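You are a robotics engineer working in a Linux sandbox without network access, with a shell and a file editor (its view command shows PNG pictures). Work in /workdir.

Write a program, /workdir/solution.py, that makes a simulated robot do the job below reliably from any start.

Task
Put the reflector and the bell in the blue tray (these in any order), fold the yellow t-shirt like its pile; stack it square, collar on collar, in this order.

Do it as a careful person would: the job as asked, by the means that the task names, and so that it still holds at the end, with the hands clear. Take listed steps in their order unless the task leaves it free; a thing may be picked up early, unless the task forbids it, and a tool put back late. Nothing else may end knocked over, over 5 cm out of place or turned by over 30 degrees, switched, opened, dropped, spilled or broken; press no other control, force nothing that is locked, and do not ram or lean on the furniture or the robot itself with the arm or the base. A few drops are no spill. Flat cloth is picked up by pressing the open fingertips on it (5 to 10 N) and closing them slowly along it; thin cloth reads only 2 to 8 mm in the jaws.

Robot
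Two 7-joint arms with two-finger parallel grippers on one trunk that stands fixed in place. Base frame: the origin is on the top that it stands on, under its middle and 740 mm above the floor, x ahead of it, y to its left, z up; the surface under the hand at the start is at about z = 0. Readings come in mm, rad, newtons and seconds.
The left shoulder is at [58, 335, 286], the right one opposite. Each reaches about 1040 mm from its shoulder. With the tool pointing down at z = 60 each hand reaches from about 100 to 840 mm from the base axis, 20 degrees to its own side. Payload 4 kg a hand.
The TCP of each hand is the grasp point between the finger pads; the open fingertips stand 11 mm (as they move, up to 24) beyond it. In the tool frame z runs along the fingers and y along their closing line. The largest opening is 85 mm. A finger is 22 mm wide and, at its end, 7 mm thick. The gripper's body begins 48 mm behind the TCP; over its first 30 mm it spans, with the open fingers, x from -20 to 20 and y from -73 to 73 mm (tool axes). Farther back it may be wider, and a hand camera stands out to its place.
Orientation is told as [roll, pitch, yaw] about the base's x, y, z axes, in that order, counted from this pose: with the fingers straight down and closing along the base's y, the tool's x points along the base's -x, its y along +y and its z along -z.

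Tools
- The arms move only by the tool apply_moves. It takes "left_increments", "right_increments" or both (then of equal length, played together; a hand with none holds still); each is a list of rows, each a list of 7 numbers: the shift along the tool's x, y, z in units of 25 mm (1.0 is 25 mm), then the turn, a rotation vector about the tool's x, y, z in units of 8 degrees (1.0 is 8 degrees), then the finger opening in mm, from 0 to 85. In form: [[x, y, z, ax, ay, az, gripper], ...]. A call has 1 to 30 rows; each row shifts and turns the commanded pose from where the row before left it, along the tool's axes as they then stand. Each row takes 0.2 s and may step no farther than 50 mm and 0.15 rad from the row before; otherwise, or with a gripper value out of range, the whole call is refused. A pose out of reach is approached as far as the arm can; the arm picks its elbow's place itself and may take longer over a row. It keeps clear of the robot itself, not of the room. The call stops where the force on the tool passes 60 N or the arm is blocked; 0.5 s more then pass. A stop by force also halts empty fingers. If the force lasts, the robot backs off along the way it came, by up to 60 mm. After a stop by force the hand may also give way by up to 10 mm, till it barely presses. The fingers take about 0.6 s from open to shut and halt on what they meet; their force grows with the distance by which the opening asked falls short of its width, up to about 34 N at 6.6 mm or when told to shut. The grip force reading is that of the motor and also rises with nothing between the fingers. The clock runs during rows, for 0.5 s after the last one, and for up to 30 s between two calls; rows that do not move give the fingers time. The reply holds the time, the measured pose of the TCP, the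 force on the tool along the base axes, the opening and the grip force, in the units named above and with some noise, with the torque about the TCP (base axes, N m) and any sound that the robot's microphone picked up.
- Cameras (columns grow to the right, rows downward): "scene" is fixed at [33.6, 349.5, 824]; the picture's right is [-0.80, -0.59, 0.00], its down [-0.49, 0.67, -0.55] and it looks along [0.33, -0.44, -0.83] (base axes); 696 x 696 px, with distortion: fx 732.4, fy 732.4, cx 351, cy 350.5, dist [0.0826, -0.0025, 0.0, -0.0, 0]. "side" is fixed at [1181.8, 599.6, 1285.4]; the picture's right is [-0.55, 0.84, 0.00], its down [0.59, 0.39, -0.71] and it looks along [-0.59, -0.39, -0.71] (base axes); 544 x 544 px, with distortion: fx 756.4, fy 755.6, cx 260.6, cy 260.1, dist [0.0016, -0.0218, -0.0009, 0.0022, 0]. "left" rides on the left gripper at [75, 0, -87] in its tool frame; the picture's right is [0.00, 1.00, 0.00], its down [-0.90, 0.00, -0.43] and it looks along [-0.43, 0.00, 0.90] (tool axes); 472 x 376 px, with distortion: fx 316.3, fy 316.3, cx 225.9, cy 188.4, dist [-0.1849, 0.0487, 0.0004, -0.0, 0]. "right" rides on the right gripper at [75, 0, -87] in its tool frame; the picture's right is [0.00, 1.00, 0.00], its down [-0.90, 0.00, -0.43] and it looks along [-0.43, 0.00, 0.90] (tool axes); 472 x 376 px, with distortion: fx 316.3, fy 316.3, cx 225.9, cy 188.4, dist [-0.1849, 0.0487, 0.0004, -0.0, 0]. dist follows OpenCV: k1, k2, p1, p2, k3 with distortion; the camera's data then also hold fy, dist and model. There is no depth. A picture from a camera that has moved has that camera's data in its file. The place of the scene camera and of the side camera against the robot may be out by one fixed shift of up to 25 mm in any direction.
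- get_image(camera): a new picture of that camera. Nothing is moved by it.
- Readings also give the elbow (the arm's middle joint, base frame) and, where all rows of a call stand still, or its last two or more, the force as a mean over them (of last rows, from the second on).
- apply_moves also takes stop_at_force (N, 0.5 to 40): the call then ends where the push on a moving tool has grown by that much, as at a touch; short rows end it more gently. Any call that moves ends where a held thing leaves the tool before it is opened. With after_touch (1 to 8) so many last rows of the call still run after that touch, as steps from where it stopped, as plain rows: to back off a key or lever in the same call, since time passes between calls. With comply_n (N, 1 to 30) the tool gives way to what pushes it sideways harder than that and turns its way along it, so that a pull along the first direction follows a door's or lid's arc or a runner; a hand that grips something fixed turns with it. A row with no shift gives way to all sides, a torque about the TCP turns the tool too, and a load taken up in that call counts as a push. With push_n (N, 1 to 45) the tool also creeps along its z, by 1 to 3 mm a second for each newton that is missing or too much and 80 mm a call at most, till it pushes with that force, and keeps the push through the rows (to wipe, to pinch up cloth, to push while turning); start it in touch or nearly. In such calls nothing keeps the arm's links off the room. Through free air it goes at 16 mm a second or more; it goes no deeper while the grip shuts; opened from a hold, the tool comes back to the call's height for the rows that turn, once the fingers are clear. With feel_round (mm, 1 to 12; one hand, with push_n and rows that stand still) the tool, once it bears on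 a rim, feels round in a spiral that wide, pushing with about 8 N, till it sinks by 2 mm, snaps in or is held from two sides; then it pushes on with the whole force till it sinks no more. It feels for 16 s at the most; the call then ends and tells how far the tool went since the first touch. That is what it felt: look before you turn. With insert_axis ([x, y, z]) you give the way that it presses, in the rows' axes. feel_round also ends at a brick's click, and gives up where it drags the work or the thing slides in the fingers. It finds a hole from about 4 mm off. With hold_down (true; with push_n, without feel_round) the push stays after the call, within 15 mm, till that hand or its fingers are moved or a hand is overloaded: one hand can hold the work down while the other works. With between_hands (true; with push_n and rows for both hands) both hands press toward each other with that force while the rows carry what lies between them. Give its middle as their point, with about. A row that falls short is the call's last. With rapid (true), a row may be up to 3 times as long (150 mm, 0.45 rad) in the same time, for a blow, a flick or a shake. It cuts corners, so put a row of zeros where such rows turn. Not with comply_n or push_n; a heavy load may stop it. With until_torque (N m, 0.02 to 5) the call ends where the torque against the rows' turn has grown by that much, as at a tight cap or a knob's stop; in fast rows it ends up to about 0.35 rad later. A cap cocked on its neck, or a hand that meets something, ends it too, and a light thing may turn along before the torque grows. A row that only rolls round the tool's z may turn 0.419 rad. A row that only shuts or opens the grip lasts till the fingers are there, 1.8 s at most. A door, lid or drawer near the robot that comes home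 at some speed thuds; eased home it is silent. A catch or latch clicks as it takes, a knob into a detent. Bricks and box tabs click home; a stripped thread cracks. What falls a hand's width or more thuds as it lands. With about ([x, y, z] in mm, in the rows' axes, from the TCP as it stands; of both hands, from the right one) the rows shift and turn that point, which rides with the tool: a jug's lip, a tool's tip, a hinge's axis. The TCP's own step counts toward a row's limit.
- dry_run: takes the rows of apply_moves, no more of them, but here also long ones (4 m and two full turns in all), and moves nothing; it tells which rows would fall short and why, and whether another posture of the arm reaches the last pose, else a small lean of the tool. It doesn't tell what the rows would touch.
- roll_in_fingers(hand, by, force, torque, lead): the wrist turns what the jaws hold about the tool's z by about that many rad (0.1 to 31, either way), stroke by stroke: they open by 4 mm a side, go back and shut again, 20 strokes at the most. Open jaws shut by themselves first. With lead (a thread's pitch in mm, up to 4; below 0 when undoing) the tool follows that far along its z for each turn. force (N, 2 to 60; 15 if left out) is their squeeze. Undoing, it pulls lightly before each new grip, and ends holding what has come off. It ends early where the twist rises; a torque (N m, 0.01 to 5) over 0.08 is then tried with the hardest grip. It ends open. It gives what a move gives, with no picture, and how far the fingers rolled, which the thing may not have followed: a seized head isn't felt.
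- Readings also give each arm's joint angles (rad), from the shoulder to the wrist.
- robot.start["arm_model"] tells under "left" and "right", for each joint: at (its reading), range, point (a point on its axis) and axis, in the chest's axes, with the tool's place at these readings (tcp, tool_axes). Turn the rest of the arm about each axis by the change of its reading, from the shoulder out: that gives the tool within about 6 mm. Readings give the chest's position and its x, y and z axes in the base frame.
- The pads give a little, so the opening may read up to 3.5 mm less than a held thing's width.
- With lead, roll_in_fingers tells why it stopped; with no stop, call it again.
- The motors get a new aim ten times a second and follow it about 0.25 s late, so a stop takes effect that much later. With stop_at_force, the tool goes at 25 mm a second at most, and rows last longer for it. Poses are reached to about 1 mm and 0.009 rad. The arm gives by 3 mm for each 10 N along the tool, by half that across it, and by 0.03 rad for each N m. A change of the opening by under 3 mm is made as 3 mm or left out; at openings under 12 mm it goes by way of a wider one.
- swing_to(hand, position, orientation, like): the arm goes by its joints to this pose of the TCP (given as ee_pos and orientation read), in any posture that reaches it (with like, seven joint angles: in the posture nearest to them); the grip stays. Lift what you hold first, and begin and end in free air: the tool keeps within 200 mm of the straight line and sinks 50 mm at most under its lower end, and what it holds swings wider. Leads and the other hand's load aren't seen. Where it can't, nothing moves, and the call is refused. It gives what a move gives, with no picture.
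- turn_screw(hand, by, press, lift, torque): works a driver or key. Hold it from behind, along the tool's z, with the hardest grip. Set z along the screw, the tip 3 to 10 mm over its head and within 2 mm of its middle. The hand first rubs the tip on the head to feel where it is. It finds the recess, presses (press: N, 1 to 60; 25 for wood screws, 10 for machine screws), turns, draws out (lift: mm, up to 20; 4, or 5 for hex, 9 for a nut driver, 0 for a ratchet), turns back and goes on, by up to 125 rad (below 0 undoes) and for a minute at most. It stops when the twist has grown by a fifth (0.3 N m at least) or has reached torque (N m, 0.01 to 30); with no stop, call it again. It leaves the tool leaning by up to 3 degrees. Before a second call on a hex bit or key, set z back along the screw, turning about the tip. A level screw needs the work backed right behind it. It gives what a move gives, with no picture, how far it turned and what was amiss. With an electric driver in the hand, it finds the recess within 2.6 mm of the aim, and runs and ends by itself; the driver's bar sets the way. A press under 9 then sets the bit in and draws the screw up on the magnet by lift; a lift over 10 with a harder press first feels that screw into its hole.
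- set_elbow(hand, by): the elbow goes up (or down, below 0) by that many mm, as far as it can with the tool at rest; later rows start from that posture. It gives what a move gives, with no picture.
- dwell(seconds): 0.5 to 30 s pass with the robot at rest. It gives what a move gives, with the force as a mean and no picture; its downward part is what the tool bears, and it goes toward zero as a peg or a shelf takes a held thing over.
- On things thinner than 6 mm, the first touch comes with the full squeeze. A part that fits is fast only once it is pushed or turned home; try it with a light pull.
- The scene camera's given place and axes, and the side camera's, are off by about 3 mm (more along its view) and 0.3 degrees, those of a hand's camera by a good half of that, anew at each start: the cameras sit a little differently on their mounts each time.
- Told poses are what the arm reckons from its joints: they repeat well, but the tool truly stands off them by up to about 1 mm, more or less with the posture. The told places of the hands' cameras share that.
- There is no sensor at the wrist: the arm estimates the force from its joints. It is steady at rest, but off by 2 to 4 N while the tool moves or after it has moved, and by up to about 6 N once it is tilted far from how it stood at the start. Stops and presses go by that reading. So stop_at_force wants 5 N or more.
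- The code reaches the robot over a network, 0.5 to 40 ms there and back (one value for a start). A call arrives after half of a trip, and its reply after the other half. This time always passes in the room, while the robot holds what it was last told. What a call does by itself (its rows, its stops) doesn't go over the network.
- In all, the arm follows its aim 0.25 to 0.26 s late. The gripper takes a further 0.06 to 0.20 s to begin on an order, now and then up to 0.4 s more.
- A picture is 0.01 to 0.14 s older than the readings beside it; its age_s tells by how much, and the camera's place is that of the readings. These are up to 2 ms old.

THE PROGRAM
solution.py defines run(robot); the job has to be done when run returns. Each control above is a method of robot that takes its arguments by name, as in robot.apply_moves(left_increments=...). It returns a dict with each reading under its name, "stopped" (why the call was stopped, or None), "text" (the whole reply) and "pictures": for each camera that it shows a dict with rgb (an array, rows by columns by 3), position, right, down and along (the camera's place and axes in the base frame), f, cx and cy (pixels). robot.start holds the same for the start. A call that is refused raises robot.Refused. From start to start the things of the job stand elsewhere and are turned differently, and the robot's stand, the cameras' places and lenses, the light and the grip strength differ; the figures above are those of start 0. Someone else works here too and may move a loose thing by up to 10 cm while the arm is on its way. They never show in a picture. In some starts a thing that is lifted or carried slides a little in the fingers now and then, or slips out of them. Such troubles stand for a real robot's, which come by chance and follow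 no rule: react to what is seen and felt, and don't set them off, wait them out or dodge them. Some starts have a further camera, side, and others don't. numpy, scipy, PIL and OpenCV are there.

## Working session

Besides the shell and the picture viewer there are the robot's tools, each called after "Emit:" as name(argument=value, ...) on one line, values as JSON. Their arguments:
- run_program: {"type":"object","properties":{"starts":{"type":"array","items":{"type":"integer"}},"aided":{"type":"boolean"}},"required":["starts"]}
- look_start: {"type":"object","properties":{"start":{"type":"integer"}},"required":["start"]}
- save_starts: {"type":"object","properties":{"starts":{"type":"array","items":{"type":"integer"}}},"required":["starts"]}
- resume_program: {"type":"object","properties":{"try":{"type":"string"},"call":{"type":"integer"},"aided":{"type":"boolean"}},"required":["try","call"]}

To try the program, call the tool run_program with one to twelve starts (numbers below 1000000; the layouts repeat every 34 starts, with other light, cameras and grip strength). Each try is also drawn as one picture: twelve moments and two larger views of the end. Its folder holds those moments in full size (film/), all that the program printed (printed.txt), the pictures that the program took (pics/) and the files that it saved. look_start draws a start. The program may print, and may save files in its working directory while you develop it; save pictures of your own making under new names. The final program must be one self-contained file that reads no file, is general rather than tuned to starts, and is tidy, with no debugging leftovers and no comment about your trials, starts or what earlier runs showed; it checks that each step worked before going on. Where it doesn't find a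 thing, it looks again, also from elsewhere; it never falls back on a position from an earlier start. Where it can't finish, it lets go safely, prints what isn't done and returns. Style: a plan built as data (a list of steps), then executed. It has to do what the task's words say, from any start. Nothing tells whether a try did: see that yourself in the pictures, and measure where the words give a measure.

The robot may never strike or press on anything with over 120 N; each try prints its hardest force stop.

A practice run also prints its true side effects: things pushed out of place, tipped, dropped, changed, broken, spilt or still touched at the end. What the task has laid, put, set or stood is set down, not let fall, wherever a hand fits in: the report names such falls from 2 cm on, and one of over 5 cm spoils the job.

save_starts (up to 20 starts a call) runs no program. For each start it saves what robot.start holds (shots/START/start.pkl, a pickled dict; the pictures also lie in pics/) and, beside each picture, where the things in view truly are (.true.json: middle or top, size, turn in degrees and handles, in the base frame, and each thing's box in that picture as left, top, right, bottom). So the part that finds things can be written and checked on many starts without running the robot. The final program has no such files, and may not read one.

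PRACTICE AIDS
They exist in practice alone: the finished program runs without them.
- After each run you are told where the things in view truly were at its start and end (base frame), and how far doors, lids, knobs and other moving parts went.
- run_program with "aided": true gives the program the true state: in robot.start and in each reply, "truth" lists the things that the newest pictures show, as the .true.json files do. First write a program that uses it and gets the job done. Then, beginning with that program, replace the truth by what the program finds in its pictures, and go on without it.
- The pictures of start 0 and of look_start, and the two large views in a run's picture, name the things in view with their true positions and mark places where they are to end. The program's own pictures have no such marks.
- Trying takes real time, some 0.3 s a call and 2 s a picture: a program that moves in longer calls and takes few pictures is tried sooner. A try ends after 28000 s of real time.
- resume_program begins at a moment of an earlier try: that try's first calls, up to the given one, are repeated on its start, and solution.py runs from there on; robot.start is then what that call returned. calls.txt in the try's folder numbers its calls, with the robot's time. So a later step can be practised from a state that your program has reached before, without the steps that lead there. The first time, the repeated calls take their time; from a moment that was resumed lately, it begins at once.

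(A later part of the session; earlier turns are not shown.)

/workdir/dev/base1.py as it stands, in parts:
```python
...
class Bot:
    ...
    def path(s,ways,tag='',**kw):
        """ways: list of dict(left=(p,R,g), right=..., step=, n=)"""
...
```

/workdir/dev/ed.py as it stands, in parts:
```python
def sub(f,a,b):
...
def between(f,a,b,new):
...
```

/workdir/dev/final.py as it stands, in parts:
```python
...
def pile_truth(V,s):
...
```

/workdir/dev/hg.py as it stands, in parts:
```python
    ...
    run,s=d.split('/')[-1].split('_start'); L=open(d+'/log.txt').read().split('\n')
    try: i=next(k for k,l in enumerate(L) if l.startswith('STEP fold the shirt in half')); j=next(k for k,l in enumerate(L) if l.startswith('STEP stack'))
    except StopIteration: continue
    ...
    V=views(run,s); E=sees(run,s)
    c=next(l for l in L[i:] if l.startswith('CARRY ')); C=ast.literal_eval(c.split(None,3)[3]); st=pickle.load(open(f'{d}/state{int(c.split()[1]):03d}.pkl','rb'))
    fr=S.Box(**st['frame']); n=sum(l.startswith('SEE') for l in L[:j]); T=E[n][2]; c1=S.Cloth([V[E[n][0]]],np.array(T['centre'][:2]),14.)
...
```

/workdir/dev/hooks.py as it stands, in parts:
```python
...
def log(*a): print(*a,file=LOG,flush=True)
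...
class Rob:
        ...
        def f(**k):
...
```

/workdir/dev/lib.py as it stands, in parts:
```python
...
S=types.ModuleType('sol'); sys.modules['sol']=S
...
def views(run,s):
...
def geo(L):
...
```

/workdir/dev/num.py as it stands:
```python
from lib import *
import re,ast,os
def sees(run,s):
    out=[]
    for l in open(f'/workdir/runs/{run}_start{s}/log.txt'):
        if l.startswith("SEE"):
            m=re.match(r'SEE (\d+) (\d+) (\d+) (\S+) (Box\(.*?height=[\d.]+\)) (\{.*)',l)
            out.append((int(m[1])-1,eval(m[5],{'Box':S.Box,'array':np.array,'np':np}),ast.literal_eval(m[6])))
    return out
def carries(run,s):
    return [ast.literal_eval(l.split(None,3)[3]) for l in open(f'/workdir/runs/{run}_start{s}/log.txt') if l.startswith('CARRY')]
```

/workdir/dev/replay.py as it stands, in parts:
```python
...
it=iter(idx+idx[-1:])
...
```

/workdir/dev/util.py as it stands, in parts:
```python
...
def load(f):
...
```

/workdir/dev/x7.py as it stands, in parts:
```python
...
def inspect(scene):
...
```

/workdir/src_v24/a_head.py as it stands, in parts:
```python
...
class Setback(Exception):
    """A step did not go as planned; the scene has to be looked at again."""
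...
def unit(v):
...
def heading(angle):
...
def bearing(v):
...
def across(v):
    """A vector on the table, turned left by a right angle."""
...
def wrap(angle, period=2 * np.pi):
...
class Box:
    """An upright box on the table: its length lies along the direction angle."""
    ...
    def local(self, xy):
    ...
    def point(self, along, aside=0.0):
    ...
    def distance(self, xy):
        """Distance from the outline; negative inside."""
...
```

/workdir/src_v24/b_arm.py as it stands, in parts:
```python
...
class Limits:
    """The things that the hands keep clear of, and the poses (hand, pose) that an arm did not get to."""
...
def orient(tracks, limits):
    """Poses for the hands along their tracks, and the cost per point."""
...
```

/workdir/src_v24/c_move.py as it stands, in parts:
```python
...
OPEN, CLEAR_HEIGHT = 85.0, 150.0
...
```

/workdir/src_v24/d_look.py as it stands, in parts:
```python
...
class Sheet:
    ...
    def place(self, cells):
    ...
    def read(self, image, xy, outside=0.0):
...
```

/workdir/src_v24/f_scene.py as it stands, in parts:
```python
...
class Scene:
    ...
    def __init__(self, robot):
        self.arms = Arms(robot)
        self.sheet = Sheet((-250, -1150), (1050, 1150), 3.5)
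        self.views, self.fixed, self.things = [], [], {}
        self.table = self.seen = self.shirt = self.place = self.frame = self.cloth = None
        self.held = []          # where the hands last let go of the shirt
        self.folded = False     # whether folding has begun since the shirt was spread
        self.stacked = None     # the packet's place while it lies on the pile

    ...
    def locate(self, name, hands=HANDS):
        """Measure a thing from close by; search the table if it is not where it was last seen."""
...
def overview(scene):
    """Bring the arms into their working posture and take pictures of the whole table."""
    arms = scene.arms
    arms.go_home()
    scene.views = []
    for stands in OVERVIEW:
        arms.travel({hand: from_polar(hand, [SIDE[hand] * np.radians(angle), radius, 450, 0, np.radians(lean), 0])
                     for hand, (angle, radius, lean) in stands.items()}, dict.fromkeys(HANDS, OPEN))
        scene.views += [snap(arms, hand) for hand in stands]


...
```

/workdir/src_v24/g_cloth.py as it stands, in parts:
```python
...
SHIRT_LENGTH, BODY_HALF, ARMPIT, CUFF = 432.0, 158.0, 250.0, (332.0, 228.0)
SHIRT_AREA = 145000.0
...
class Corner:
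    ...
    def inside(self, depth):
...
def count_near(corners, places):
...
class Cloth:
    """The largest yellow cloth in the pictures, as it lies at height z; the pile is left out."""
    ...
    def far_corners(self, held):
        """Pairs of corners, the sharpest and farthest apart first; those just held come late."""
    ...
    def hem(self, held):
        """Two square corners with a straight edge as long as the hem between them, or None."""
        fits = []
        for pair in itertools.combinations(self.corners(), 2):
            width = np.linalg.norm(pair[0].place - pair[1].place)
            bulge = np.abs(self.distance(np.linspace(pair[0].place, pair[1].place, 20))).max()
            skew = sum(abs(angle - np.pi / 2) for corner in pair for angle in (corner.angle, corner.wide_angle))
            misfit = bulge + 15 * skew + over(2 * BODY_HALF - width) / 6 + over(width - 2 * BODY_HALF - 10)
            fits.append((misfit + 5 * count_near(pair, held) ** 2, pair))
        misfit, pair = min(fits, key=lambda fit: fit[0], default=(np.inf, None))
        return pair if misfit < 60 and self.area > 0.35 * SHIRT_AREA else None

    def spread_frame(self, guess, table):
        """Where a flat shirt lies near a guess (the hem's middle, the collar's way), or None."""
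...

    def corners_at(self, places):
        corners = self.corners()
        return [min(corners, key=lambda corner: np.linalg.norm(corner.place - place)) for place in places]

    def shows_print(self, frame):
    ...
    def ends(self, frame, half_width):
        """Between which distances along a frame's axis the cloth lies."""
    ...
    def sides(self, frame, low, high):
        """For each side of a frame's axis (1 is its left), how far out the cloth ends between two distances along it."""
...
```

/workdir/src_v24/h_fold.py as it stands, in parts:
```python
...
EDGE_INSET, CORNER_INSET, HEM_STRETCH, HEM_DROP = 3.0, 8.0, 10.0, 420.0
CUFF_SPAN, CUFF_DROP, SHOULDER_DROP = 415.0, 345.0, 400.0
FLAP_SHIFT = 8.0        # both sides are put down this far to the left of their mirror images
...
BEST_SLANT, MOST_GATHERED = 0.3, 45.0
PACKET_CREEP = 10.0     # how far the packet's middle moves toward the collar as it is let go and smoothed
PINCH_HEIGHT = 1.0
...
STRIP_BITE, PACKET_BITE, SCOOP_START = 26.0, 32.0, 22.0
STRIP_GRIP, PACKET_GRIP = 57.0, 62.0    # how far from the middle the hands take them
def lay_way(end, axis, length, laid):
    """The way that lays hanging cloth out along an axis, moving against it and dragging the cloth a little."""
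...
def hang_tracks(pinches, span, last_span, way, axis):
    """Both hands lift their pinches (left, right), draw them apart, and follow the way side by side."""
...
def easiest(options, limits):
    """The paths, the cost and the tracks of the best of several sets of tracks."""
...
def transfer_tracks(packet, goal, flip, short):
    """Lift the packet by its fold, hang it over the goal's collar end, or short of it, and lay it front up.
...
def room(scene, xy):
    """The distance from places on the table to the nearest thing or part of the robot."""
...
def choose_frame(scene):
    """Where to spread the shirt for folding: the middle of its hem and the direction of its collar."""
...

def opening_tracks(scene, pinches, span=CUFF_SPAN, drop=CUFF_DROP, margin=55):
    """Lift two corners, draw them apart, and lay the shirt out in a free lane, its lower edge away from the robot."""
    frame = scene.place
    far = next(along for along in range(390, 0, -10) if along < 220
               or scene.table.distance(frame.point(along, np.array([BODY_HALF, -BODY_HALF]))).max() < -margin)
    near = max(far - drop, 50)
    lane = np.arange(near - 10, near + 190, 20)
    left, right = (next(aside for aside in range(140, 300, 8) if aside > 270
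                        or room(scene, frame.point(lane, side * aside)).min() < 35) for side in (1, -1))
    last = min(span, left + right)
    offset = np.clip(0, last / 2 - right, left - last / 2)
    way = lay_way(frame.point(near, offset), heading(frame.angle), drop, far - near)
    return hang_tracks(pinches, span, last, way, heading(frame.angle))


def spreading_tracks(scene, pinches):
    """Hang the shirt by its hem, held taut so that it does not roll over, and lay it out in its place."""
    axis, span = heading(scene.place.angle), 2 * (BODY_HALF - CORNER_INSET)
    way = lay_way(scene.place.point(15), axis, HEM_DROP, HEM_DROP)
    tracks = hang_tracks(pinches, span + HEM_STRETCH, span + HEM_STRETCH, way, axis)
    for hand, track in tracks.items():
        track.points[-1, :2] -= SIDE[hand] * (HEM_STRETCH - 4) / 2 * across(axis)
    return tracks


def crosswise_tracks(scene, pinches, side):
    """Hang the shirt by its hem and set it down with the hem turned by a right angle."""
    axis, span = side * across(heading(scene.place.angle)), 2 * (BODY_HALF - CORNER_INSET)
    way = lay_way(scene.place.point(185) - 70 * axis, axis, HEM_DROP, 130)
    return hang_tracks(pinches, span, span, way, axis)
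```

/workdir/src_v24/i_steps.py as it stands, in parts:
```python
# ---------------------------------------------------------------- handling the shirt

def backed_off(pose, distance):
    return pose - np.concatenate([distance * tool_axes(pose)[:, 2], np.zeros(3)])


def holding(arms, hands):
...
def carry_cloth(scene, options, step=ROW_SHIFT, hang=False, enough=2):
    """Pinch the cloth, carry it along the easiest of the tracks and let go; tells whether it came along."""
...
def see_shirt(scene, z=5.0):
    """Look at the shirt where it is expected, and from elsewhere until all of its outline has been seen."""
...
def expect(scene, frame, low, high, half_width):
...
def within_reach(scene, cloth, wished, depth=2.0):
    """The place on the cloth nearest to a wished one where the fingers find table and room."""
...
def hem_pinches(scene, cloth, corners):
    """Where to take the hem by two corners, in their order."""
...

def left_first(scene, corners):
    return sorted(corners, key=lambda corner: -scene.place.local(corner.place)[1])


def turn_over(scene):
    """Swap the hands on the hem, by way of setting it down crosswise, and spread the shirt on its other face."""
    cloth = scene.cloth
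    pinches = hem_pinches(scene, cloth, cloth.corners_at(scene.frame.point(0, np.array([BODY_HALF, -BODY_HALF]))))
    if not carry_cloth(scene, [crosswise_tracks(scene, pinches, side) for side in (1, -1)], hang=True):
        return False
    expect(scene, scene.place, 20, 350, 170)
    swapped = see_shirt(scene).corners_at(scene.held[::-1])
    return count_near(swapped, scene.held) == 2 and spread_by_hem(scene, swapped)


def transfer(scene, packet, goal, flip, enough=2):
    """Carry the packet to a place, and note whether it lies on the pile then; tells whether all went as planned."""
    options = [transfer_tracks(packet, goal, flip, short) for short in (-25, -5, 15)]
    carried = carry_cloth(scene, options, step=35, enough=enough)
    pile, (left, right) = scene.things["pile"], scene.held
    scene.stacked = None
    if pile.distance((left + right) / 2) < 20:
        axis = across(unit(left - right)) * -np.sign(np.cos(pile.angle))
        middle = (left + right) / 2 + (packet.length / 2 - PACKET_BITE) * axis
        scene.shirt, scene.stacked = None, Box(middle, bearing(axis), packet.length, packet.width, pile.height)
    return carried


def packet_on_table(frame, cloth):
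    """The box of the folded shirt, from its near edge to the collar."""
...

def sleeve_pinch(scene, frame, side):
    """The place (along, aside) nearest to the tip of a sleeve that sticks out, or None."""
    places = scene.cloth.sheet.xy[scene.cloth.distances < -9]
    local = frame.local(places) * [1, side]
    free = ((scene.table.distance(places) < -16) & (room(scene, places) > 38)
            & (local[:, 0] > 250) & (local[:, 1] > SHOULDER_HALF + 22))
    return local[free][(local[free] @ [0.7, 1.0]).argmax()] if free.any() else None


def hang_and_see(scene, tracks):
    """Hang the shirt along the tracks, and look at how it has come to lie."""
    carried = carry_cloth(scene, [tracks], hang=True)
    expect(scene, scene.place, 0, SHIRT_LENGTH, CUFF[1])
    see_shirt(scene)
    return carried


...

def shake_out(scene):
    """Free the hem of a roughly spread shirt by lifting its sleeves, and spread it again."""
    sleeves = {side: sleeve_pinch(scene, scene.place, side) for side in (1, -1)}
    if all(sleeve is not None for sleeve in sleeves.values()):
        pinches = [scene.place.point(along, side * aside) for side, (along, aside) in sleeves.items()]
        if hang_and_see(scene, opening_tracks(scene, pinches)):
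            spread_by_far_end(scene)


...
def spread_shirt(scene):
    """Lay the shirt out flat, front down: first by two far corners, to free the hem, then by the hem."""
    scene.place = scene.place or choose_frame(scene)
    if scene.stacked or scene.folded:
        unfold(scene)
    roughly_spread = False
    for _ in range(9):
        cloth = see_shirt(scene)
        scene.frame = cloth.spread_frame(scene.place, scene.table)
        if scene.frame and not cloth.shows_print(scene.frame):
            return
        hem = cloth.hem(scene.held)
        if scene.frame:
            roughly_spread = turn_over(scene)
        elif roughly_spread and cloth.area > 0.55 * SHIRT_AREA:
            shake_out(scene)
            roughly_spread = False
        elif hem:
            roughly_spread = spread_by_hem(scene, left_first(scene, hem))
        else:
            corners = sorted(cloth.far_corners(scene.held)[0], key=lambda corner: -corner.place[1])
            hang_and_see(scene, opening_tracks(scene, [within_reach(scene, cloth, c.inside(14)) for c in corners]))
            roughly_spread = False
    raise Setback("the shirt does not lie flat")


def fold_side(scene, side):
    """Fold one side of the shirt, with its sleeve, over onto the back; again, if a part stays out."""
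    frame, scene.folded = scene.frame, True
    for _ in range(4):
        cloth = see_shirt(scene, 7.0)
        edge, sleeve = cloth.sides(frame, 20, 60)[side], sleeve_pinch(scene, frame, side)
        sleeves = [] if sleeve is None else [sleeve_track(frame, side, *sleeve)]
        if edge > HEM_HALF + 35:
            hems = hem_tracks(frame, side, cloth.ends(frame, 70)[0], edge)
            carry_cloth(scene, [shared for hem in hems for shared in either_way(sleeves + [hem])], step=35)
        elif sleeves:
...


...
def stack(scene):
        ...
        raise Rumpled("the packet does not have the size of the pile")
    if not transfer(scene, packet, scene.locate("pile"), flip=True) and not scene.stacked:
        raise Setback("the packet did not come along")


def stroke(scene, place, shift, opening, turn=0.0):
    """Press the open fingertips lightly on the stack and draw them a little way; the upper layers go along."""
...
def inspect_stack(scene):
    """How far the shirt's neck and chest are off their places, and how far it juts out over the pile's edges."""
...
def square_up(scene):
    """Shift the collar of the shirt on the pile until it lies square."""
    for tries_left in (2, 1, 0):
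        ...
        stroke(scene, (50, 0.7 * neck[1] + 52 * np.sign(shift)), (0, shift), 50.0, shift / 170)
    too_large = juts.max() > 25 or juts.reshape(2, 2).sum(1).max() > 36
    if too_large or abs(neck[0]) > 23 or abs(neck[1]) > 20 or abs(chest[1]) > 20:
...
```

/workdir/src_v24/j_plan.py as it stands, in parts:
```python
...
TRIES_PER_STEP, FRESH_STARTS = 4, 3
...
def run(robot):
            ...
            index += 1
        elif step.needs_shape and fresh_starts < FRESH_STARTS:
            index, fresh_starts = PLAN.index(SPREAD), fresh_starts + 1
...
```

```bash
cd /workdir/dev; cat > sl.py <<'P'
# sleeves and hem at the accepted spread
from num import *
ims=[]
for d in sorted(sum([glob.glob(f'/workdir/runs/{r}_start*') for r in sys.argv[1:]],[])):
    run,s=d.split('/')[-1].split('_start'); L=open(d+'/log.txt').read().split('\n'); V=None
    for i,l in enumerate(L):
        if l.startswith("STEP fold the shirt's left"):
            V=V or views(run,s); n=sum(x.startswith('SEE') for x in L[:i]); E=sees(run,s)
            if n>=len(E): continue
            k,fr,T=E[n]; c=S.Cloth([V[k]],np.array(T['centre'][:2]),5.); st=pickle.load(open(sorted(glob.glob(d+'/state*.pkl'))[0],'rb')); tb=S.Box(**st['table'])
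            al,asd=fr.local(c.sheet.xy[c.mask]).T; ext=[(sd*asd)[al>240].max() for sd in (1,-1)]; ar=[((sd*asd>165)&(al>220)).sum()*4 for sd in (1,-1)]
            oc=fr.local(np.array(T['own_corners'])).round().astype(int); oc=np.r_[oc[:2][np.argsort(-oc[:2,1])],oc[2:][np.argsort(-oc[2:,1])]]
            print(run,s,'area',round(c.area/1000),'open',T['lies_open'],'ext',np.round(ext),'ar',ar,'edge',tb.distance(fr.point(330,np.array([215,-215]))).round(),oc.tolist(),'neck',fr.local(T['neck']).round(),T['neck'][2])
P
export OMP_NUM_THREADS=1; python3 sl.py 022 023 024
```

```text
022 477 area 149 open 0.98 ext [246. 228.] ar [np.int64(7532), np.int64(5736)] edge [-133.  -63.] [[11, 157], [19, -141], [345, 236], [332, -220]] neck [431.  10.] 2.0
022 480 area 111 open 0.74 ext [ 99. 233.] ar [np.int64(0), np.int64(5652)] edge [ -38. -128.] [[13, 26], [19, -140], [327, -38], [343, -227]] neck [425.  12.] -13.0
022 487 area 108 open 0.72 ext [102. 226.] ar [np.int64(0), np.int64(4760)] edge [-130. -369.] [[6, 24], [-6, -138], [329, -15], [318, -218]] neck [411.   8.] 2.0
022 496 area 98 open 0.67 ext [ 98. 236.] ar [np.int64(0), np.int64(5740)] edge [-36. -29.] [[22, 13], [19, -149], [360, -17], [340, -223]] neck [375.  11.] -67.0
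022 500 area 109 open 0.73 ext [ 92. 228.] ar [np.int64(0), np.int64(5632)] edge [-112.  -66.] [[13, 15], [9, -142], [331, 13], [342, -214]] neck [428.  10.] 0.0
022 508 area 110 open 0.73 ext [ 94. 236.] ar [np.int64(0), np.int64(5776)] edge [ -39. -193.] [[2, 19], [7, -132], [335, -10], [322, -220]] neck [425.  13.] 2.0
022 513 area 106 open 0.72 ext [100. 235.] ar [np.int64(0), np.int64(5988)] edge [-72. -33.] [[8, 19], [10, -146], [342, -12], [346, -221]] neck [403.  16.] -33.0
022 519 area 109 open 0.74 ext [101. 225.] ar [np.int64(0), np.int64(4968)] edge [ -44. -139.] [[12, 15], [11, -142], [332, -20], [324, -217]] neck [430.  17.] -2.0
022 524 area 110 open 0.74 ext [100. 227.] ar [np.int64(0), np.int64(5576)] edge [ -51. -147.] [[17, 12], [16, -147], [336, -33], [326, -209]] neck [433.  10.] 2.0
022 525 area 105 open 0.71 ext [ 92. 202.] ar [np.int64(0), np.int64(2660)] edge [ -46. -103.] [[18, 13], [18, -141], [348, 8], [350, -172]] neck [422.   9.] -19.0
022 531 area 109 open 0.73 ext [ 98. 228.] ar [np.int64(0), np.int64(5332)] edge [ -53. -113.] [[12, 17], [7, -143], [350, -22], [336, -214]] neck [422.  11.] -11.0
022 536 area 99 open 0.68 ext [101. 215.] ar [np.int64(0), np.int64(4668)] edge [-35. -23.] [[15, 35], [7, -152], [338, -26], [333, -210]] neck [374.   9.] -60.0
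023 546 area 136 open 0.94 ext [236. 236.] ar [np.int64(6172), np.int64(6628)] edge [-50. -38.] [[0, 153], [14, -154], [335, 226], [326, -218]] neck [390.   5.] -40.0
023 546 area 122 open 0.82 ext [239. 185.] ar [np.int64(5424), np.int64(1500)] edge [-41. -40.] [[48, 119], [36, -163], [281, 235], [240, -170]] neck [373.   2.] 0.0
023 548 area 138 open 0.92 ext [240. 195.] ar [np.int64(6092), np.int64(2556)] edge [-39. -92.] [[10, 147], [13, -155], [323, 229], [332, -158]] neck [414.  -0.] -15.0
023 548 area 126 open 0.83 ext [200. 205.] ar [np.int64(1928), np.int64(2920)] edge [-50. -92.] [[3, 140], [36, -133], [329, 188], [314, -154]] neck [397. -38.] 2.0
023 555 area 140 open 0.92 ext [191. 228.] ar [np.int64(1648), np.int64(5284)] edge [-153. -394.] [[11, 141], [20, -151], [356, 133], [324, -206]] neck [426.   4.] 2.0
023 555 area 130 open 0.85 ext [178. 234.] ar [np.int64(368), np.int64(5600)] edge [-139. -373.] [[18, 151], [15, -150], [331, 135], [309, -215]] neck [412.  -3.] 4.0
023 559 area 139 open 0.94 ext [200. 233.] ar [np.int64(2692), np.int64(5744)] edge [ -24. -136.] [[22, 140], [20, -153], [343, 158], [341, -215]] neck [423.  17.] -9.0
023 559 area 138 open 0.92 ext [194. 211.] ar [np.int64(2084), np.int64(3784)] edge [-45. -91.] [[8, 141], [14, -164], [357, 137], [367, -176]] neck [415.  -3.] -23.0
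023 564 area 140 open 0.94 ext [240. 237.] ar [np.int64(6780), np.int64(6564)] edge [-51. -45.] [[16, 152], [17, -154], [341, 230], [333, -218]] neck [399.  11.] -37.0
023 564 area 119 open 0.79 ext [147. 201.] ar [np.int64(0), np.int64(2148)] edge [-59.  -7.] [[20, 147], [43, -122], [353, 80], [322, -150]] neck [394.  -5.] -29.0
023 585 area 141 open 0.95 ext [240. 219.] ar [np.int64(6688), np.int64(4164)] edge [-50. -77.] [[14, 142], [19, -157], [344, 233], [335, -201]] neck [414.  13.] -26.0
023 585 area 131 open 0.89 ext [200. 188.] ar [np.int64(2720), np.int64(1636)] edge [-72. -79.] [[12, 134], [3, -125], [369, 163], [343, -143]] neck [424. -11.] -13.0
023 587 area 142 open 0.95 ext [192. 227.] ar [np.int64(2504), np.int64(5728)] edge [ -51. -118.] [[16, 147], [31, -156], [347, 155], [351, -216]] neck [427.  10.] -2.0
023 587 area 124 open 0.81 ext [192. 220.] ar [np.int64(1392), np.int64(4268)] edge [ -34. -108.] [[48, 129], [23, -164], [242, 188], [328, -210]] neck [388.  31.] 2.0
023 591 area 140 open 0.94 ext [243. 212.] ar [np.int64(6576), np.int64(3584)] edge [ -57. -110.] [[18, 144], [32, -148], [330, 229], [329, -196]] neck [430.   7.] -2.0
023 591 area 124 open 0.84 ext [188. 174.] ar [np.int64(1956), np.int64(432)] edge [ -10. -103.] [[2, 126], [4, -132], [311, 132], [349, -153]] neck [422.  28.] -10.0
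023 602 area 136 open 0.94 ext [187. 237.] ar [np.int64(1308), np.int64(6828)] edge [-100.  -52.] [[11, 144], [20, -158], [352, 125], [329, -222]] neck [421.   5.] -16.0
023 602 area 126 open 0.82 ext [230. 194.] ar [np.int64(4340), np.int64(1584)] edge [-98. -41.] [[63, 122], [22, -181], [294, 191], [332, -166]] neck [379.  31.] 2.0
023 604 area 126 open 0.85 ext [251. 201.] ar [np.int64(7884), np.int64(2768)] edge [-12. -19.] [[32, 139], [14, -164], [303, 245], [330, -178]] neck [358.  25.] -49.0
023 607 area 141 open 0.92 ext [239. 188.] ar [np.int64(6176), np.int64(1752)] edge [ -38. -143.] [[19, 128], [23, -165], [346, 223], [350, -148]] neck [433.  -6.] -2.0
023 607 area 144 open 0.94 ext [195. 242.] ar [np.int64(1992), np.int64(6900)] edge [ -33. -168.] [[7, 143], [11, -164], [371, 148], [341, -239]] neck [431.  -9.] 2.0
024 614 area 136 open 0.93 ext [230. 246.] ar [np.int64(5456), np.int64(6972)] edge [-64. -37.] [[16, 142], [20, -160], [333, 211], [347, -239]] neck [398.   6.] -42.0
024 616 area 125 open 0.82 ext [171. 206.] ar [np.int64(384), np.int64(2640)] edge [ -45. -116.] [[16, 138], [45, -131], [297, 107], [337, -165]] neck [405.  -8.] 2.0
024 617 area 142 open 0.95 ext [244. 235.] ar [np.int64(6672), np.int64(6144)] edge [-34. -94.] [[18, 150], [14, -156], [336, 234], [346, -219]] neck [416.   7.] -28.0
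024 620 area 140 open 0.94 ext [239. 200.] ar [np.int64(6152), np.int64(2612)] edge [ -46. -104.] [[12, 150], [14, -159], [341, 227], [359, -154]] neck [426.   1.] -8.0
024 625 area 140 open 0.94 ext [244. 234.] ar [np.int64(6168), np.int64(5752)] edge [ -28. -102.] [[10, 138], [13, -161], [337, 224], [342, -224]] neck [416.   1.] -27.0
024 627 area 143 open 0.96 ext [245. 227.] ar [np.int64(6676), np.int64(5084)] edge [ -26. -148.] [[6, 153], [29, -153], [337, 237], [323, -208]] neck [428.   9.] -4.0
024 629 area 140 open 0.93 ext [241. 230.] ar [np.int64(6432), np.int64(5776)] edge [ -17. -143.] [[12, 153], [20, -166], [312, 230], [313, -221]] neck [409.   3.] 2.0
024 632 area 132 open 0.89 ext [199. 239.] ar [np.int64(3044), np.int64(6536)] edge [-47. -38.] [[24, 139], [20, -158], [351, 151], [338, -229]] neck [385.   6.] -53.0
024 636 area 147 open 0.97 ext [236. 222.] ar [np.int64(6652), np.int64(5028)] edge [-122.  -71.] [[8, 153], [13, -157], [337, 226], [335, -205]] neck [428.   4.] 1.0
024 638 area 125 open 0.84 ext [243. 187.] ar [np.int64(6924), np.int64(1820)] edge [-22. -17.] [[33, 143], [19, -166], [317, 238], [338, -136]] neck [374.  17.] -43.0
024 644 area 140 open 0.98 ext [236. 238.] ar [np.int64(4776), np.int64(6668)] edge [ -45. -170.] [[16, 144], [27, -151], [331, 227], [329, -226]] neck [429.  -1.] 2.0
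024 645 area 136 open 0.91 ext [205. 205.] ar [np.int64(2996), np.int64(1928)] edge [ -53. -167.] [[0, 157], [9, -142], [307, 199], [317, -187]] neck [428.  16.] 4.0
```

```bash
cd /workdir/dev; cat > g2.py <<'P'
from num import *
for d in sorted(sum([glob.glob(f'/workdir/runs/{r}_start*') for r in sys.argv[1:]],[])):
    run,s=d.split('/')[-1].split('_start'); L=open(d+'/log.txt').read().split('\n'); C=carries(run,s)
    try: i=next(k for k,l in enumerate(L) if l.startswith('STEP stack')); c=next(l for l in L[i:] if l.startswith('CARRY '))
    except StopIteration: continue
    st=pickle.load(open(f'{d}/state{int(c.split()[1]):03d}.pkl','rb')); fr=S.Box(**st['frame']); T={k:S.Box(**b) for k,b in st['things'].items()}
    lim=S.Limits([S.Box(**b) for b in st['fixed']]+[T['tray'],T['pile']]); packet=S.Box(fr.point(432-229/2),fr.angle,229,176)
    print(run,s,int(s)%34,'hem w %.0f'%np.linalg.norm(np.subtract(C[1]['left'][:2],C[1]['right'][:2])),[round(S.orient(S.transfer_tracks(packet,T['pile'],True,k),lim)[1],1) for k in (-25,-5,5,15)],flush=True)
P
export OMP_NUM_THREADS=1; time python3 g2.py 023 024
```

```text
023 546 2 hem w 289 [np.float64(32.8), np.float64(26.3), np.float64(20.7), np.float64(18.4)]
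023 548 4 hem w 290 [np.float64(21.5), np.float64(20.3), np.float64(19.8), np.float64(19.5)]
023 555 11 hem w 283 [np.float64(2.9), np.float64(3.0), np.float64(2.9), np.float64(2.8)]
023 559 15 hem w 279 [np.float64(15.8), np.float64(15.6), np.float64(15.2), np.float64(14.7)]
023 585 7 hem w 287 [np.float64(7.8), np.float64(7.6), np.float64(7.5), np.float64(7.3)]
023 587 9 hem w 286 [np.float64(12.2), np.float64(10.6), np.float64(10.8), np.float64(10.2)]
023 591 13 hem w 273 [np.float64(58.4), np.float64(42.6), np.float64(36.0), np.float64(23.9)]
023 602 24 hem w 290 [np.float64(14.0), np.float64(13.2), np.float64(12.7), np.float64(12.3)]
023 604 26 hem w 286 [np.float64(106.0), np.float64(60.5), np.float64(43.8), np.float64(35.0)]
023 607 29 hem w 282 [np.float64(9.3), np.float64(8.7), np.float64(8.6), np.float64(8.6)]
024 614 2 hem w 288 [np.float64(31.5), np.float64(21.8), np.float64(18.0), np.float64(16.2)]
024 616 4 hem w 294 [np.float64(24.3), np.float64(22.1), np.float64(22.0), np.float64(22.2)]
024 617 5 hem w 281 [np.float64(10.8), np.float64(10.6), np.float64(10.7), np.float64(10.2)]
024 620 8 hem w 284 [np.float64(13.4), np.float64(13.0), np.float64(12.8), np.float64(12.7)]
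024 625 13 hem w 285 [np.float64(51.2), np.float64(40.8), np.float64(29.6), np.float64(20.3)]
024 627 15 hem w 290 [np.float64(15.2), np.float64(15.0), np.float64(14.7), np.float64(14.5)]
024 629 17 hem w 282 [np.float64(8.8), np.float64(9.0), np.float64(9.0), np.float64(8.9)]
024 632 20 hem w 289 [np.float64(23.0), np.float64(23.7), np.float64(23.6), np.float64(23.2)]
024 636 24 hem w 291 [np.float64(16.4), np.float64(14.8), np.float64(14.7), np.float64(13.8)]
024 638 26 hem w 283 [np.float64(117.3), np.float64(69.3), np.float64(49.0), np.float64(38.3)]
024 644 32 hem w 279 [np.float64(7.7), np.float64(7.7), np.float64(7.7), np.float64(7.4)]
024 645 33 hem w 256 [np.float64(15.6), np.float64(9.8), np.float64(9.5), np.float64(9.6)]
real	1m6.124s
user	1m0.250s
sys	0m5.596s
```

```bash
cd /workdir/dev; cat > /tmp/e3.py <<'P'
import sys; sys.path.insert(0,'/workdir/dev')
from ed import *
import inspect; print(inspect.getsource(sub), inspect.getsource(between))
P
python3 /tmp/e3.py; cat > lop.py <<'P'
from num import *
from final import pile_truth
R=[]
for d in sorted(sum([glob.glob(f'/workdir/runs/{r}_start*') for r in sys.argv[1:]],[])):
    run,s=d.split('/')[-1].split('_start'); L=open(d+'/log.txt').read().split('\n')
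    I=[int(l.split()[1])-1 for l in L if l.startswith('INSPECT')]
    if not I: continue
    V=views(run,s); p=pile_truth(V,s); i0=next(k for k,l in enumerate(L) if l.startswith('INSPECT')); k,fr,T=sees(run,s)[sum(l.startswith('SEE') for l in L[:i0])-1]; c=S.Cloth([V[k]],np.array(T['centre'][:2]),14.)
    C=carries(run,s)[sum(l.startswith('CARRY') for l in L[:i0])-1]; pin=fr.local(np.array([C[h][:2] for h in S.HANDS])); pk=S.packet_on_table(fr,c)
    pk.middle=fr.point(fr.local(pk.middle)[0],pin[:,1].mean())
    al,asd=pk.local(c.edge).T; f=[al[np.abs(asd-sd*62)<8].min(initial=0) for sd in (1,-1)]; f2=[al[np.abs(asd-sd*45)<8].min(initial=0) for sd in (1,-1)]
    far=c.ends(pk,75)[1]; sh=c.sides(pk,far-45,far-25); md=c.sides(pk,-10,30); lo=c.sides(pk,-pk.length/2+25,-pk.length/2+65)
    F=V[I[0]].truth['yellow t-shirt']; n=p.local(F['neck']); e=np.array([C[h][6:8] for h in S.HANDS]); ax=S.across(S.unit(e[0]-e[1])); off=(np.array(F['neck'][:2])-e.mean(0))@S.unit(e[0]-e[1])
    th=[np.degrees(S.wrap(np.radians(C[h][3]+90)-fr.angle,np.pi)) for h in S.HANDS]
    R.append([f[0]-f[1],f2[0]-f2[1],(sh[1]-sh[-1])/2,(md[1]-md[-1])/2,(lo[1]-lo[-1])/2,*th,int(run)>=24,pk.local(T['neck'])[1],off]); 
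    if os.environ.get('V'): print(run,s,np.round(R[-1]))
R=np.array(R,float); np.save('/tmp/R.npy',R)
def fit(cols,y=-1):
    A=np.c_[R[:,cols],np.ones(len(R))]; b=np.linalg.lstsq(A,R[:,y],rcond=None)[0]; h=np.diag(A@np.linalg.pinv(A)); print(cols,b.round(2),'loo',((R[:,y]-A@b)/(1-h)).std().round(1),'of',R[:,y].std().round(1))
for cols in ([0],[1],[0,2],[1,2],[0,3],[0,2,3],[0,2,4],[0,2,7],[0,2,6],[0,2,5,6],[0,2,4,7],[0,8],[0,8,7]): fit(cols)
P
export OMP_NUM_THREADS=1; V=1 python3 lop.py 022 023 024
```

```text
def sub(f,a,b):
    f='/workdir/src/'+f; s=open(f).read(); assert s.count(a)==1,(f,a,s.count(a)); open(f,'w').write(s.replace(a,b))
 def between(f,a,b,new):
    f='/workdir/src/'+f; s=open(f).read(); i=s.index(a); j=s.index(b,i) if b else len(s); open(f,'w').write(s[:i]+new+s[j:])

022 477 [-16. -10.  -5.   0.  -1.  15.  30.   0.   6. -22.]
022 480 [ -2.  -4. -11.  -3.   6. -30.  -0.   0.  -7.  12.]
022 487 [ 20.  14.   8.   3.  -0. -15.  -0.   0.   7.  13.]
022 496 [ -2.  -0.  -5.  -4.   3. -30. -30.   0.  -8. -11.]
022 500 [16. 12. -3.  1.  5. 30. 30.  0.  1. 25.]
022 508 [ -4.  -3.  -8.  -1.   3. -30.  -0.   0. -11. -26.]
022 513 [18. 14.  4.  2. -3. 15. 15.  0.  9.  8.]
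022 519 [-11.  -8.  -7.  -2.   3. -30. -15.   0.  -2.   0.]
022 524 [  8.   5.  -1.   0.   4. -30. -15.   0.  -4.  -9.]
022 525 [ -1.  -3. -11.  -3.   8. -30. -15.   0.  -5.  16.]
022 531 [-12.  -9.  -5.  -0.   2. -30.   0.   0.  -1.   4.]
022 536 [  2.   4.   2.   0.  -2. -30. -15.   0.  -1.   5.]
023 546 [ 10.   7.   7.   4.  -0. -30.  15.   0.  12.  26.]
023 548 [-11.  -9.  -7.  -3.   1. -30.   0.   0. -14. -30.]
023 555 [18. 11.  3. -1. -0. -0. -0.  0.  8.  3.]
023 559 [ -4.  -2. -19. -10.   0. -15. -15.   0. -10.  -9.]
023 585 [  2.   2.   4.   3.  -0. -15.  30.   0.  13. -10.]
023 587 [ 11.   8. -10.  -7.  -0. -30.  15.   0.  -1.   8.]
023 591 [  1.  -2. -11.  -6.   0. -15.  15.   0. -10.  -9.]
023 602 [ 13.   9.   0.   1.  -0. -15.  30.   0.   4.  10.]
023 604 [  6.   6.  -8.  -7.  -0. -15.  -0.   0.  -2.  -2.]
023 607 [-16. -12. -15.  -7.  -0.   0.  15.   0. -30. -58.]
024 614 [-11.  -8.  -2.  -1.  -0.  -0.  30.   1. -12. -33.]
024 616 [  6.   2. -17.  -8.  -0. -30.  -0.   1. -27. -26.]
024 617 [ -5.  -5.  -7.  -2.  -0. -15.  15.   1.   0. -26.]
024 620 [  3.   2.  -1.  -2.   0. -30.  15.   1.  -5. -20.]
024 625 [  1.   1.  -8.  -7.  -1. -15.  30.   1. -13. -17.]
024 627 [  2.   2.  -6.  -4.   0. -30. -15.   1.  -1. -15.]
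024 629 [  2.   2. -13.  -6.  -0. -15.  15.   1. -14. -36.]
024 632 [ -1.   1.  -1.  -3.  -0. -30.  -0.   1.  12.  24.]
024 636 [ -2.  -4. -17.  -6.  -0.   0.  30.   1.  -7. -20.]
024 638 [  5.   2. -13. -11.  -1. -30.  -0.   1.  -7.   0.]
024 644 [ -7.  -7. -11.  -4.  -0. -30.   0.   1.  -7. -22.]
024 645 [ -7.  -7.  -9.  -7.  -0. -30.  15.   1.  -3. -18.]
[0] [ 1.2  -8.85] loo 16.5 of 19.2
[1] [ 1.64 -8.31] loo 16.3 of 19.2
[0, 2] [ 0.97  0.69 -4.49] loo 16.4 of 19.2
[1, 2] [ 1.35  0.59 -4.7 ] loo 16.3 of 19.2
[0, 3] [ 1.05  1.26 -5.04] loo 16.1 of 19.2
[0, 2, 3] [ 1.03  0.17  1.01 -4.72] loo 16.8 of 19.2
[0, 2, 4] [ 0.99  0.81  3.07 -5.89] loo 15.0 of 19.2
[0, 2, 7] [ 0.96  0.49 -9.62 -2.3 ] loo 16.4 of 19.2
[0, 2, 6] [ 0.97  0.74 -0.24 -2.64] loo 16.2 of 19.2
[0, 2, 5, 6] [ 0.99  0.74 -0.08 -0.19 -4.51] loo 17.1 of 19.2
[0, 2, 4, 7] [ 0.99  0.71  2.71 -4.51 -4.7 ] loo 15.5 of 19.2
[0, 8] [ 0.71  1.08 -4.34] loo 13.5 of 19.2
[0, 8, 7] [ 0.68  1.   -7.77 -1.87] loo 13.7 of 19.2
```

```bash
cd /workdir/dev; cat > /tmp/e3.py <<'P'
import sys; sys.path.insert(0,'/workdir/dev')
from ed import *
# lopsided packets
sub('h_fold.py',"PACKET_CREEP = 10.0     #","PACKET_CREEP = 15.0     #")
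sub('i_steps.py',"for short in (-25, -5, 15)]","for short in (-25, -5, 10, 20)]")
sub('i_steps.py','''def sleeve_pinch(''','''def collar_swing(packet, cloth):
    """How far to the left of the hands' middle the collar hangs when a lopsided packet is lifted by its fold."""
    along, aside = packet.local(cloth.edge).T
    left, right = (along[np.abs(aside - side * PACKET_GRIP) < 8].min(initial=0) for side in (1, -1))
    far = cloth.ends(packet, 75)[1]
    shoulders = cloth.sides(packet, far - 45, far - 25)
    return np.clip(left - right + 0.35 * (shoulders[1] - shoulders[-1]) - FLAP_SHIFT, -26, 26)


def sleeve_pinch(''')
sub('i_steps.py','''    if not transfer(scene, packet, scene.locate("pile"), flip=True) and not scene.stacked:
''','''    pile, swing = scene.locate("pile"), collar_swing(packet, cloth)
    goal = replace(pile, middle=pile.point(0, swing / 2), angle=pile.angle + swing / (packet.length - PACKET_BITE))
    if not transfer(scene, packet, goal, flip=True) and not scene.stacked:
''')
between('i_steps.py','''    """Shift the collar of the shirt on the pile''','''    too_large =''','''    """Stroke the collar of the shirt on the pile toward its place, until it lies square."""
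    for tries_left in (2, 1, 0):
        neck, chest, juts = inspect_stack(scene)
        along, aside = -np.clip(0.85 * neck, [-20, -30], [12, 30])
        if tries_left and abs(neck[1]) > 15:
            stroke(scene, (50, 0.7 * neck[1] + 52 * np.sign(aside)), (0, aside), 50.0, aside / 170)
        elif tries_left and not -11 < neck[0] < 19:
            stroke(scene, (0 if along > 0 else -70, 0), (along, 0), OPEN)
        else:
            break
''')
# spreading
sub('g_cloth.py','''    def corners_at(self, places):''','''    def lies_open(self, frame, table):
        """Whether a flat shirt has its full length and both of its sleeves out."""
        along, aside = frame.local(self.sheet.xy[self.mask]).T
        sleeves = [(side * aside[along > ARMPIT - 30] > BODY_HALF + 7).sum() * self.sheet.cell ** 2 for side in (1, -1)]
        collar = frame.point(SHIRT_LENGTH - 37)
        return min(sleeves) > 800 and (self.distance(collar) < 0 or table.distance(collar) > -8)

    def corners_at(self, places):''')
sub('g_cloth.py','''            fits.append((misfit + 5 * count_near(pair, held) ** 2, pair))
''','''            if width > BODY_HALF + 30:
                fits.append((misfit + 5 * count_near(pair, held) ** 2, pair))
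''')
between('h_fold.py','def opening_tracks(','''    last = min(span''','''def lane_widths(scene, low, high):
    """How far to the left and to the right of the shirt's place the table is free between two distances along it."""
    lane = np.arange(low, high, 20)
    return [next(aside for aside in range(140, 300, 8)
                 if aside > 270 or room(scene, scene.place.point(lane, side * aside)).min() < 35) for side in (1, -1)]


def opening_tracks(scene, pinches, span=CUFF_SPAN, drop=CUFF_DROP, margin=55):
    """Lift two corners, draw them apart, and lay the shirt out in a free lane, its lower edge away from the robot."""
    frame = scene.place
    far = next(along for along in range(390, 0, -10) if along < 220
               or scene.table.distance(frame.point(along, np.array([BODY_HALF, -BODY_HALF]))).max() < -margin)
    near = max(far - drop, 50)
    left, right = lane_widths(scene, near - 10, near + 190)
''')
between('h_fold.py','def crosswise_tracks(',None,'''def crosswise_tracks(scene, pinches, side):
    """Hang the shirt by its hem and lay it out across its place, with the collar to one side."""
    axis, span = side * across(heading(scene.place.angle)), 2 * (BODY_HALF - CORNER_INSET)
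    ahead, behind = np.minimum(lane_widths(scene, 45, 345)[::side], [260, 170])
    way = lay_way(scene.place.point(195) - (behind - 10) * axis, axis, HEM_DROP, ahead + behind - 10)
    return hang_tracks(pinches, span, span, way, axis)
''')
between('i_steps.py','def left_first(','def turn_over(','''def hem_orders(scene, corners):
    """The ways to give the hem's corners to the hands, the better one first: it leaves the front underneath."""
    left, right = sorted(corners, key=lambda corner: -scene.place.local(corner.place)[1])
    line = unit(left.place - right.place)
    if abs(line @ heading(scene.place.angle)) < 0.8:
        return [(left, right)]
    keeps_face = across(left.inward + right.inward) @ line > 0
    body = Box((left.place + right.place) / 2, bearing(across(-line if keeps_face else line)), 0, 0)
    return [(left, right), (right, left)][::-1 if keeps_face == scene.cloth.shows_print(body) else 1]


''')
sub('i_steps.py',"and spread_by_hem(scene, swapped)","and spread_by_hem(scene, [swapped])")
between('i_steps.py','def hang_and_see(','def shake_out(','''def hang_and_see(scene, *options):
    """Hang the shirt along the easiest of the tracks, and look at how it has come to lie."""
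    carried = carry_cloth(scene, options, hang=True)
    expect(scene, scene.place, 0, SHIRT_LENGTH, CUFF[1])
    see_shirt(scene)
    return carried


def spread_by_hem(scene, orders):
    return hang_and_see(scene, *(spreading_tracks(scene, hem_pinches(scene, scene.cloth, corners), 15 * rank)
                                 for rank, corners in enumerate(orders)))


def spread_by_far_end(scene):
    far_end = scene.place.local(scene.cloth.edge)[:, 0].max() + 40
    return spread_by_hem(scene, [scene.cloth.corners_at(scene.place.point(far_end, np.array([190, -190])))])


''')
sub('h_fold.py',"def spreading_tracks(scene, pinches):","def spreading_tracks(scene, pinches, drawback):")
sub('h_fold.py',"""(HEM_STRETCH - 4) / 2 * across(axis)
""","""(HEM_STRETCH - 4) / 2 * across(axis)
        track.drawback = drawback
""")
between('i_steps.py','''    roughly_spread = False
    for _ in range(9):''','def fold_side(','''    by_hem, second_goes = False, 2
    while scene.carries < MOST_CARRIES:
        cloth = see_shirt(scene)
        frame = scene.frame = cloth.spread_frame(scene.place, scene.table)
        hem = cloth.hem(scene.held)
        if frame and cloth.shows_print(frame):
            by_hem = turn_over(scene)
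        elif frame and (cloth.lies_open(frame, scene.table) or not second_goes):
            return
        elif frame or (by_hem and cloth.area > 0.55 * SHIRT_AREA and (not hem or count_near(hem, scene.held) == 2)):
            shake_out(scene)
            by_hem, second_goes = False, second_goes - bool(frame)
        elif hem:
            by_hem = spread_by_hem(scene, hem_orders(scene, hem))
        else:
            corners = sorted(cloth.far_corners(scene.held)[0], key=lambda corner: -corner.place[1])
            hang_and_see(scene, opening_tracks(scene, [within_reach(scene, cloth, c.inside(14)) for c in corners]))
            by_hem = False
    raise Setback("the shirt does not lie flat")


''')
sub('i_steps.py','''    arms = scene.arms
    paths, cost, tracks = easiest(options, arms.limits)
''','''    arms = scene.arms
    scene.carries += 1
    paths, cost, tracks = easiest(options, arms.limits)
''')
sub('i_steps.py','''handling the shirt

''','''handling the shirt

MOST_CARRIES = 40       # after so many moves of the cloth the spreading is given up


''')
sub('f_scene.py','''        self.folded = False ''','''        self.carries = 0        # how often they have set out to move it
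        self.folded = False ''')
sub('j_plan.py',"fresh_starts < FRESH_STARTS:","fresh_starts < FRESH_STARTS and scene.carries < MOST_CARRIES - 10:")
P
python3 /tmp/e3.py && ./build.sh dev/hooks.py dev/x9.py; export OMP_NUM_THREADS=1; time REC=1 python3 replay.py 022 480 2>&1 | tail -22
```

```text
1951 lines
[3.0, 3.0] 
see 105768.0 12
[3.0, 3.0] 
see 146736.0 14
[3.0, 3.0] 
see 110380.0 20
[3.0, 3.0] 
see 73932.0 25
[3.0, 3.0] 
see 36056.0 26
[3.0, 3.0] | neck,chest,juts [25.0, 1.0] [26.0, 6.0] [25.0, -4.0, 6.0, 14.0] top 110.0 | neck,chest,juts [25.0, 1.0] [26.0, 6.0] [25.0, -4.0, 6.0, 14.0] top 110.0 | neck,chest,juts [25.0, 1.0] [26.0, 6.0] [25.0, -4.0, 6.0, 14.0] top 110.0 the shirt does not lie square on the pile
time 187.49999999999994 33.151148257
[3.0, 3.0] 
see 36056.0 38
[3.0, 3.0] 
see 111552.0 40
[3.0, 3.0] 
see 146736.0 41
[3.0, 3.0] 
see 146736.0 43
[3.0, 3.0] 
see 146736.0 44
real	0m44.388s
user	0m43.455s
sys	0m0.777s
```

```bash
cd /workdir/dev; cat > g3.py <<'P'
from num import *
run,s='024','616'; V=views(run,s); d=f'/workdir/runs/{run}_start{s}'; st=pickle.load(open(sorted(glob.glob(d+'/state*.pkl'))[1],'rb'))
T={k:S.Box(**b) for k,b in st['things'].items()}; sc=types.SimpleNamespace(table=S.Box(**st['table']),place=S.Box(**st['place']),things=T)
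sc.arms=types.SimpleNamespace(limits=S.Limits([S.Box(**b) for b in st['fixed']]+[T['tray'],T['pile']])); last=None
for k,fr,Tr in sees(run,s)[:30]:
    if k==last: continue
    last=k; c=sc.cloth=S.Cloth([V[k]],np.array(Tr['centre'][:2]),5.,T['pile']); f=c.spread_frame(sc.place,sc.table); hem=c.hem([])
    out=[k,round(c.area/1000),'frame',bool(f),f and (c.shows_print(f),c.lies_open(f,sc.table))]
    if hem:
        O=S.hem_orders(sc,hem); tr=[S.spreading_tracks(sc,S.hem_pinches(sc,c,o),0) for o in O]
        out+=['true' if S.count_near(hem,[np.array(p[:2]) for p in Tr['own_corners'][:2]])==2 else 'FALSE',[(o[0].place.round().tolist(),round(S.orient(t,sc.arms.limits)[1],1)) for o,t in zip(O,tr)]]
    print(*out,flush=True)
for L in (0,2,4,6,13,15,20,21,26,32,33):
    sc=geo(L); sc.place=S.choose_frame(sc); pin=sc.place.point(3,np.array([150,-150.]))
    print(L,S.lane_widths(sc,45,345),[round(S.orient(S.crosswise_tracks(sc,pin,sd),sc.arms.limits)[1],1) for sd in (1,-1)],flush=True)
P
export OMP_NUM_THREADS=1; time python3 g3.py
```

```text
16 32 frame False None
17 85 frame False None true [([406.0, 226.0], np.float64(0.9))]
19 56 frame False None
21 74 frame False None FALSE [([132.0, 164.0], np.float64(3.9))]
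23 103 frame False None FALSE [([153.0, 207.0], np.float64(5.0))]
25 114 frame False None true [([149.0, 256.0], np.float64(1.6)), ([434.0, 229.0], np.float64(1.1))]
27 100 frame False None FALSE [([466.0, 301.0], np.float64(0.8))]
28 114 frame False None true [([150.0, 267.0], np.float64(1.6)), ([447.0, 238.0], np.float64(1.1))]
30 129 frame True (np.True_, np.False_) true [([138.0, 256.0], np.float64(4.3))]
31 56 frame False None
32 138 frame False None true [([145.0, 268.0], np.float64(3.9)), ([436.0, 309.0], np.float64(1.1))]
34 90 frame False None true [([213.0, 355.0], np.float64(1.9)), ([422.0, 238.0], np.float64(1.2))]
35 130 frame False None true [([153.0, 266.0], np.float64(2.3)), ([430.0, 263.0], np.float64(1.1))]
37 124 frame True (np.True_, np.False_) true [([152.0, 260.0], np.float64(4.4))]
38 49 frame False None
40 102 frame False None true [([145.0, 258.0], np.float64(4.3))]
42 92 frame False None true [([453.0, 284.0], np.float64(0.8))]
0 [204, 156] [np.float64(23.7), np.float64(8.4)]
2 [212, 156] [np.float64(39.8), np.float64(16.5)]
4 [276, 156] [np.float64(35.3), np.float64(14.4)]
6 [244, 228] [np.float64(2.7), np.float64(19.1)]
13 [156, 188] [np.float64(33.3), np.float64(6.7)]
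15 [276, 148] [np.float64(31.1), np.float64(13.6)]
20 [196, 148] [np.float64(42.2), np.float64(13.4)]
21 [276, 148] [np.float64(31.1), np.float64(13.6)]
26 [196, 148] [np.float64(42.2), np.float64(13.4)]
32 [140, 220] [np.float64(15.8), np.float64(40.3)]
33 [172, 156] [np.float64(26.7), np.float64(27.5)]
real	2m24.821s
user	2m17.398s
sys	0m7.200s
```

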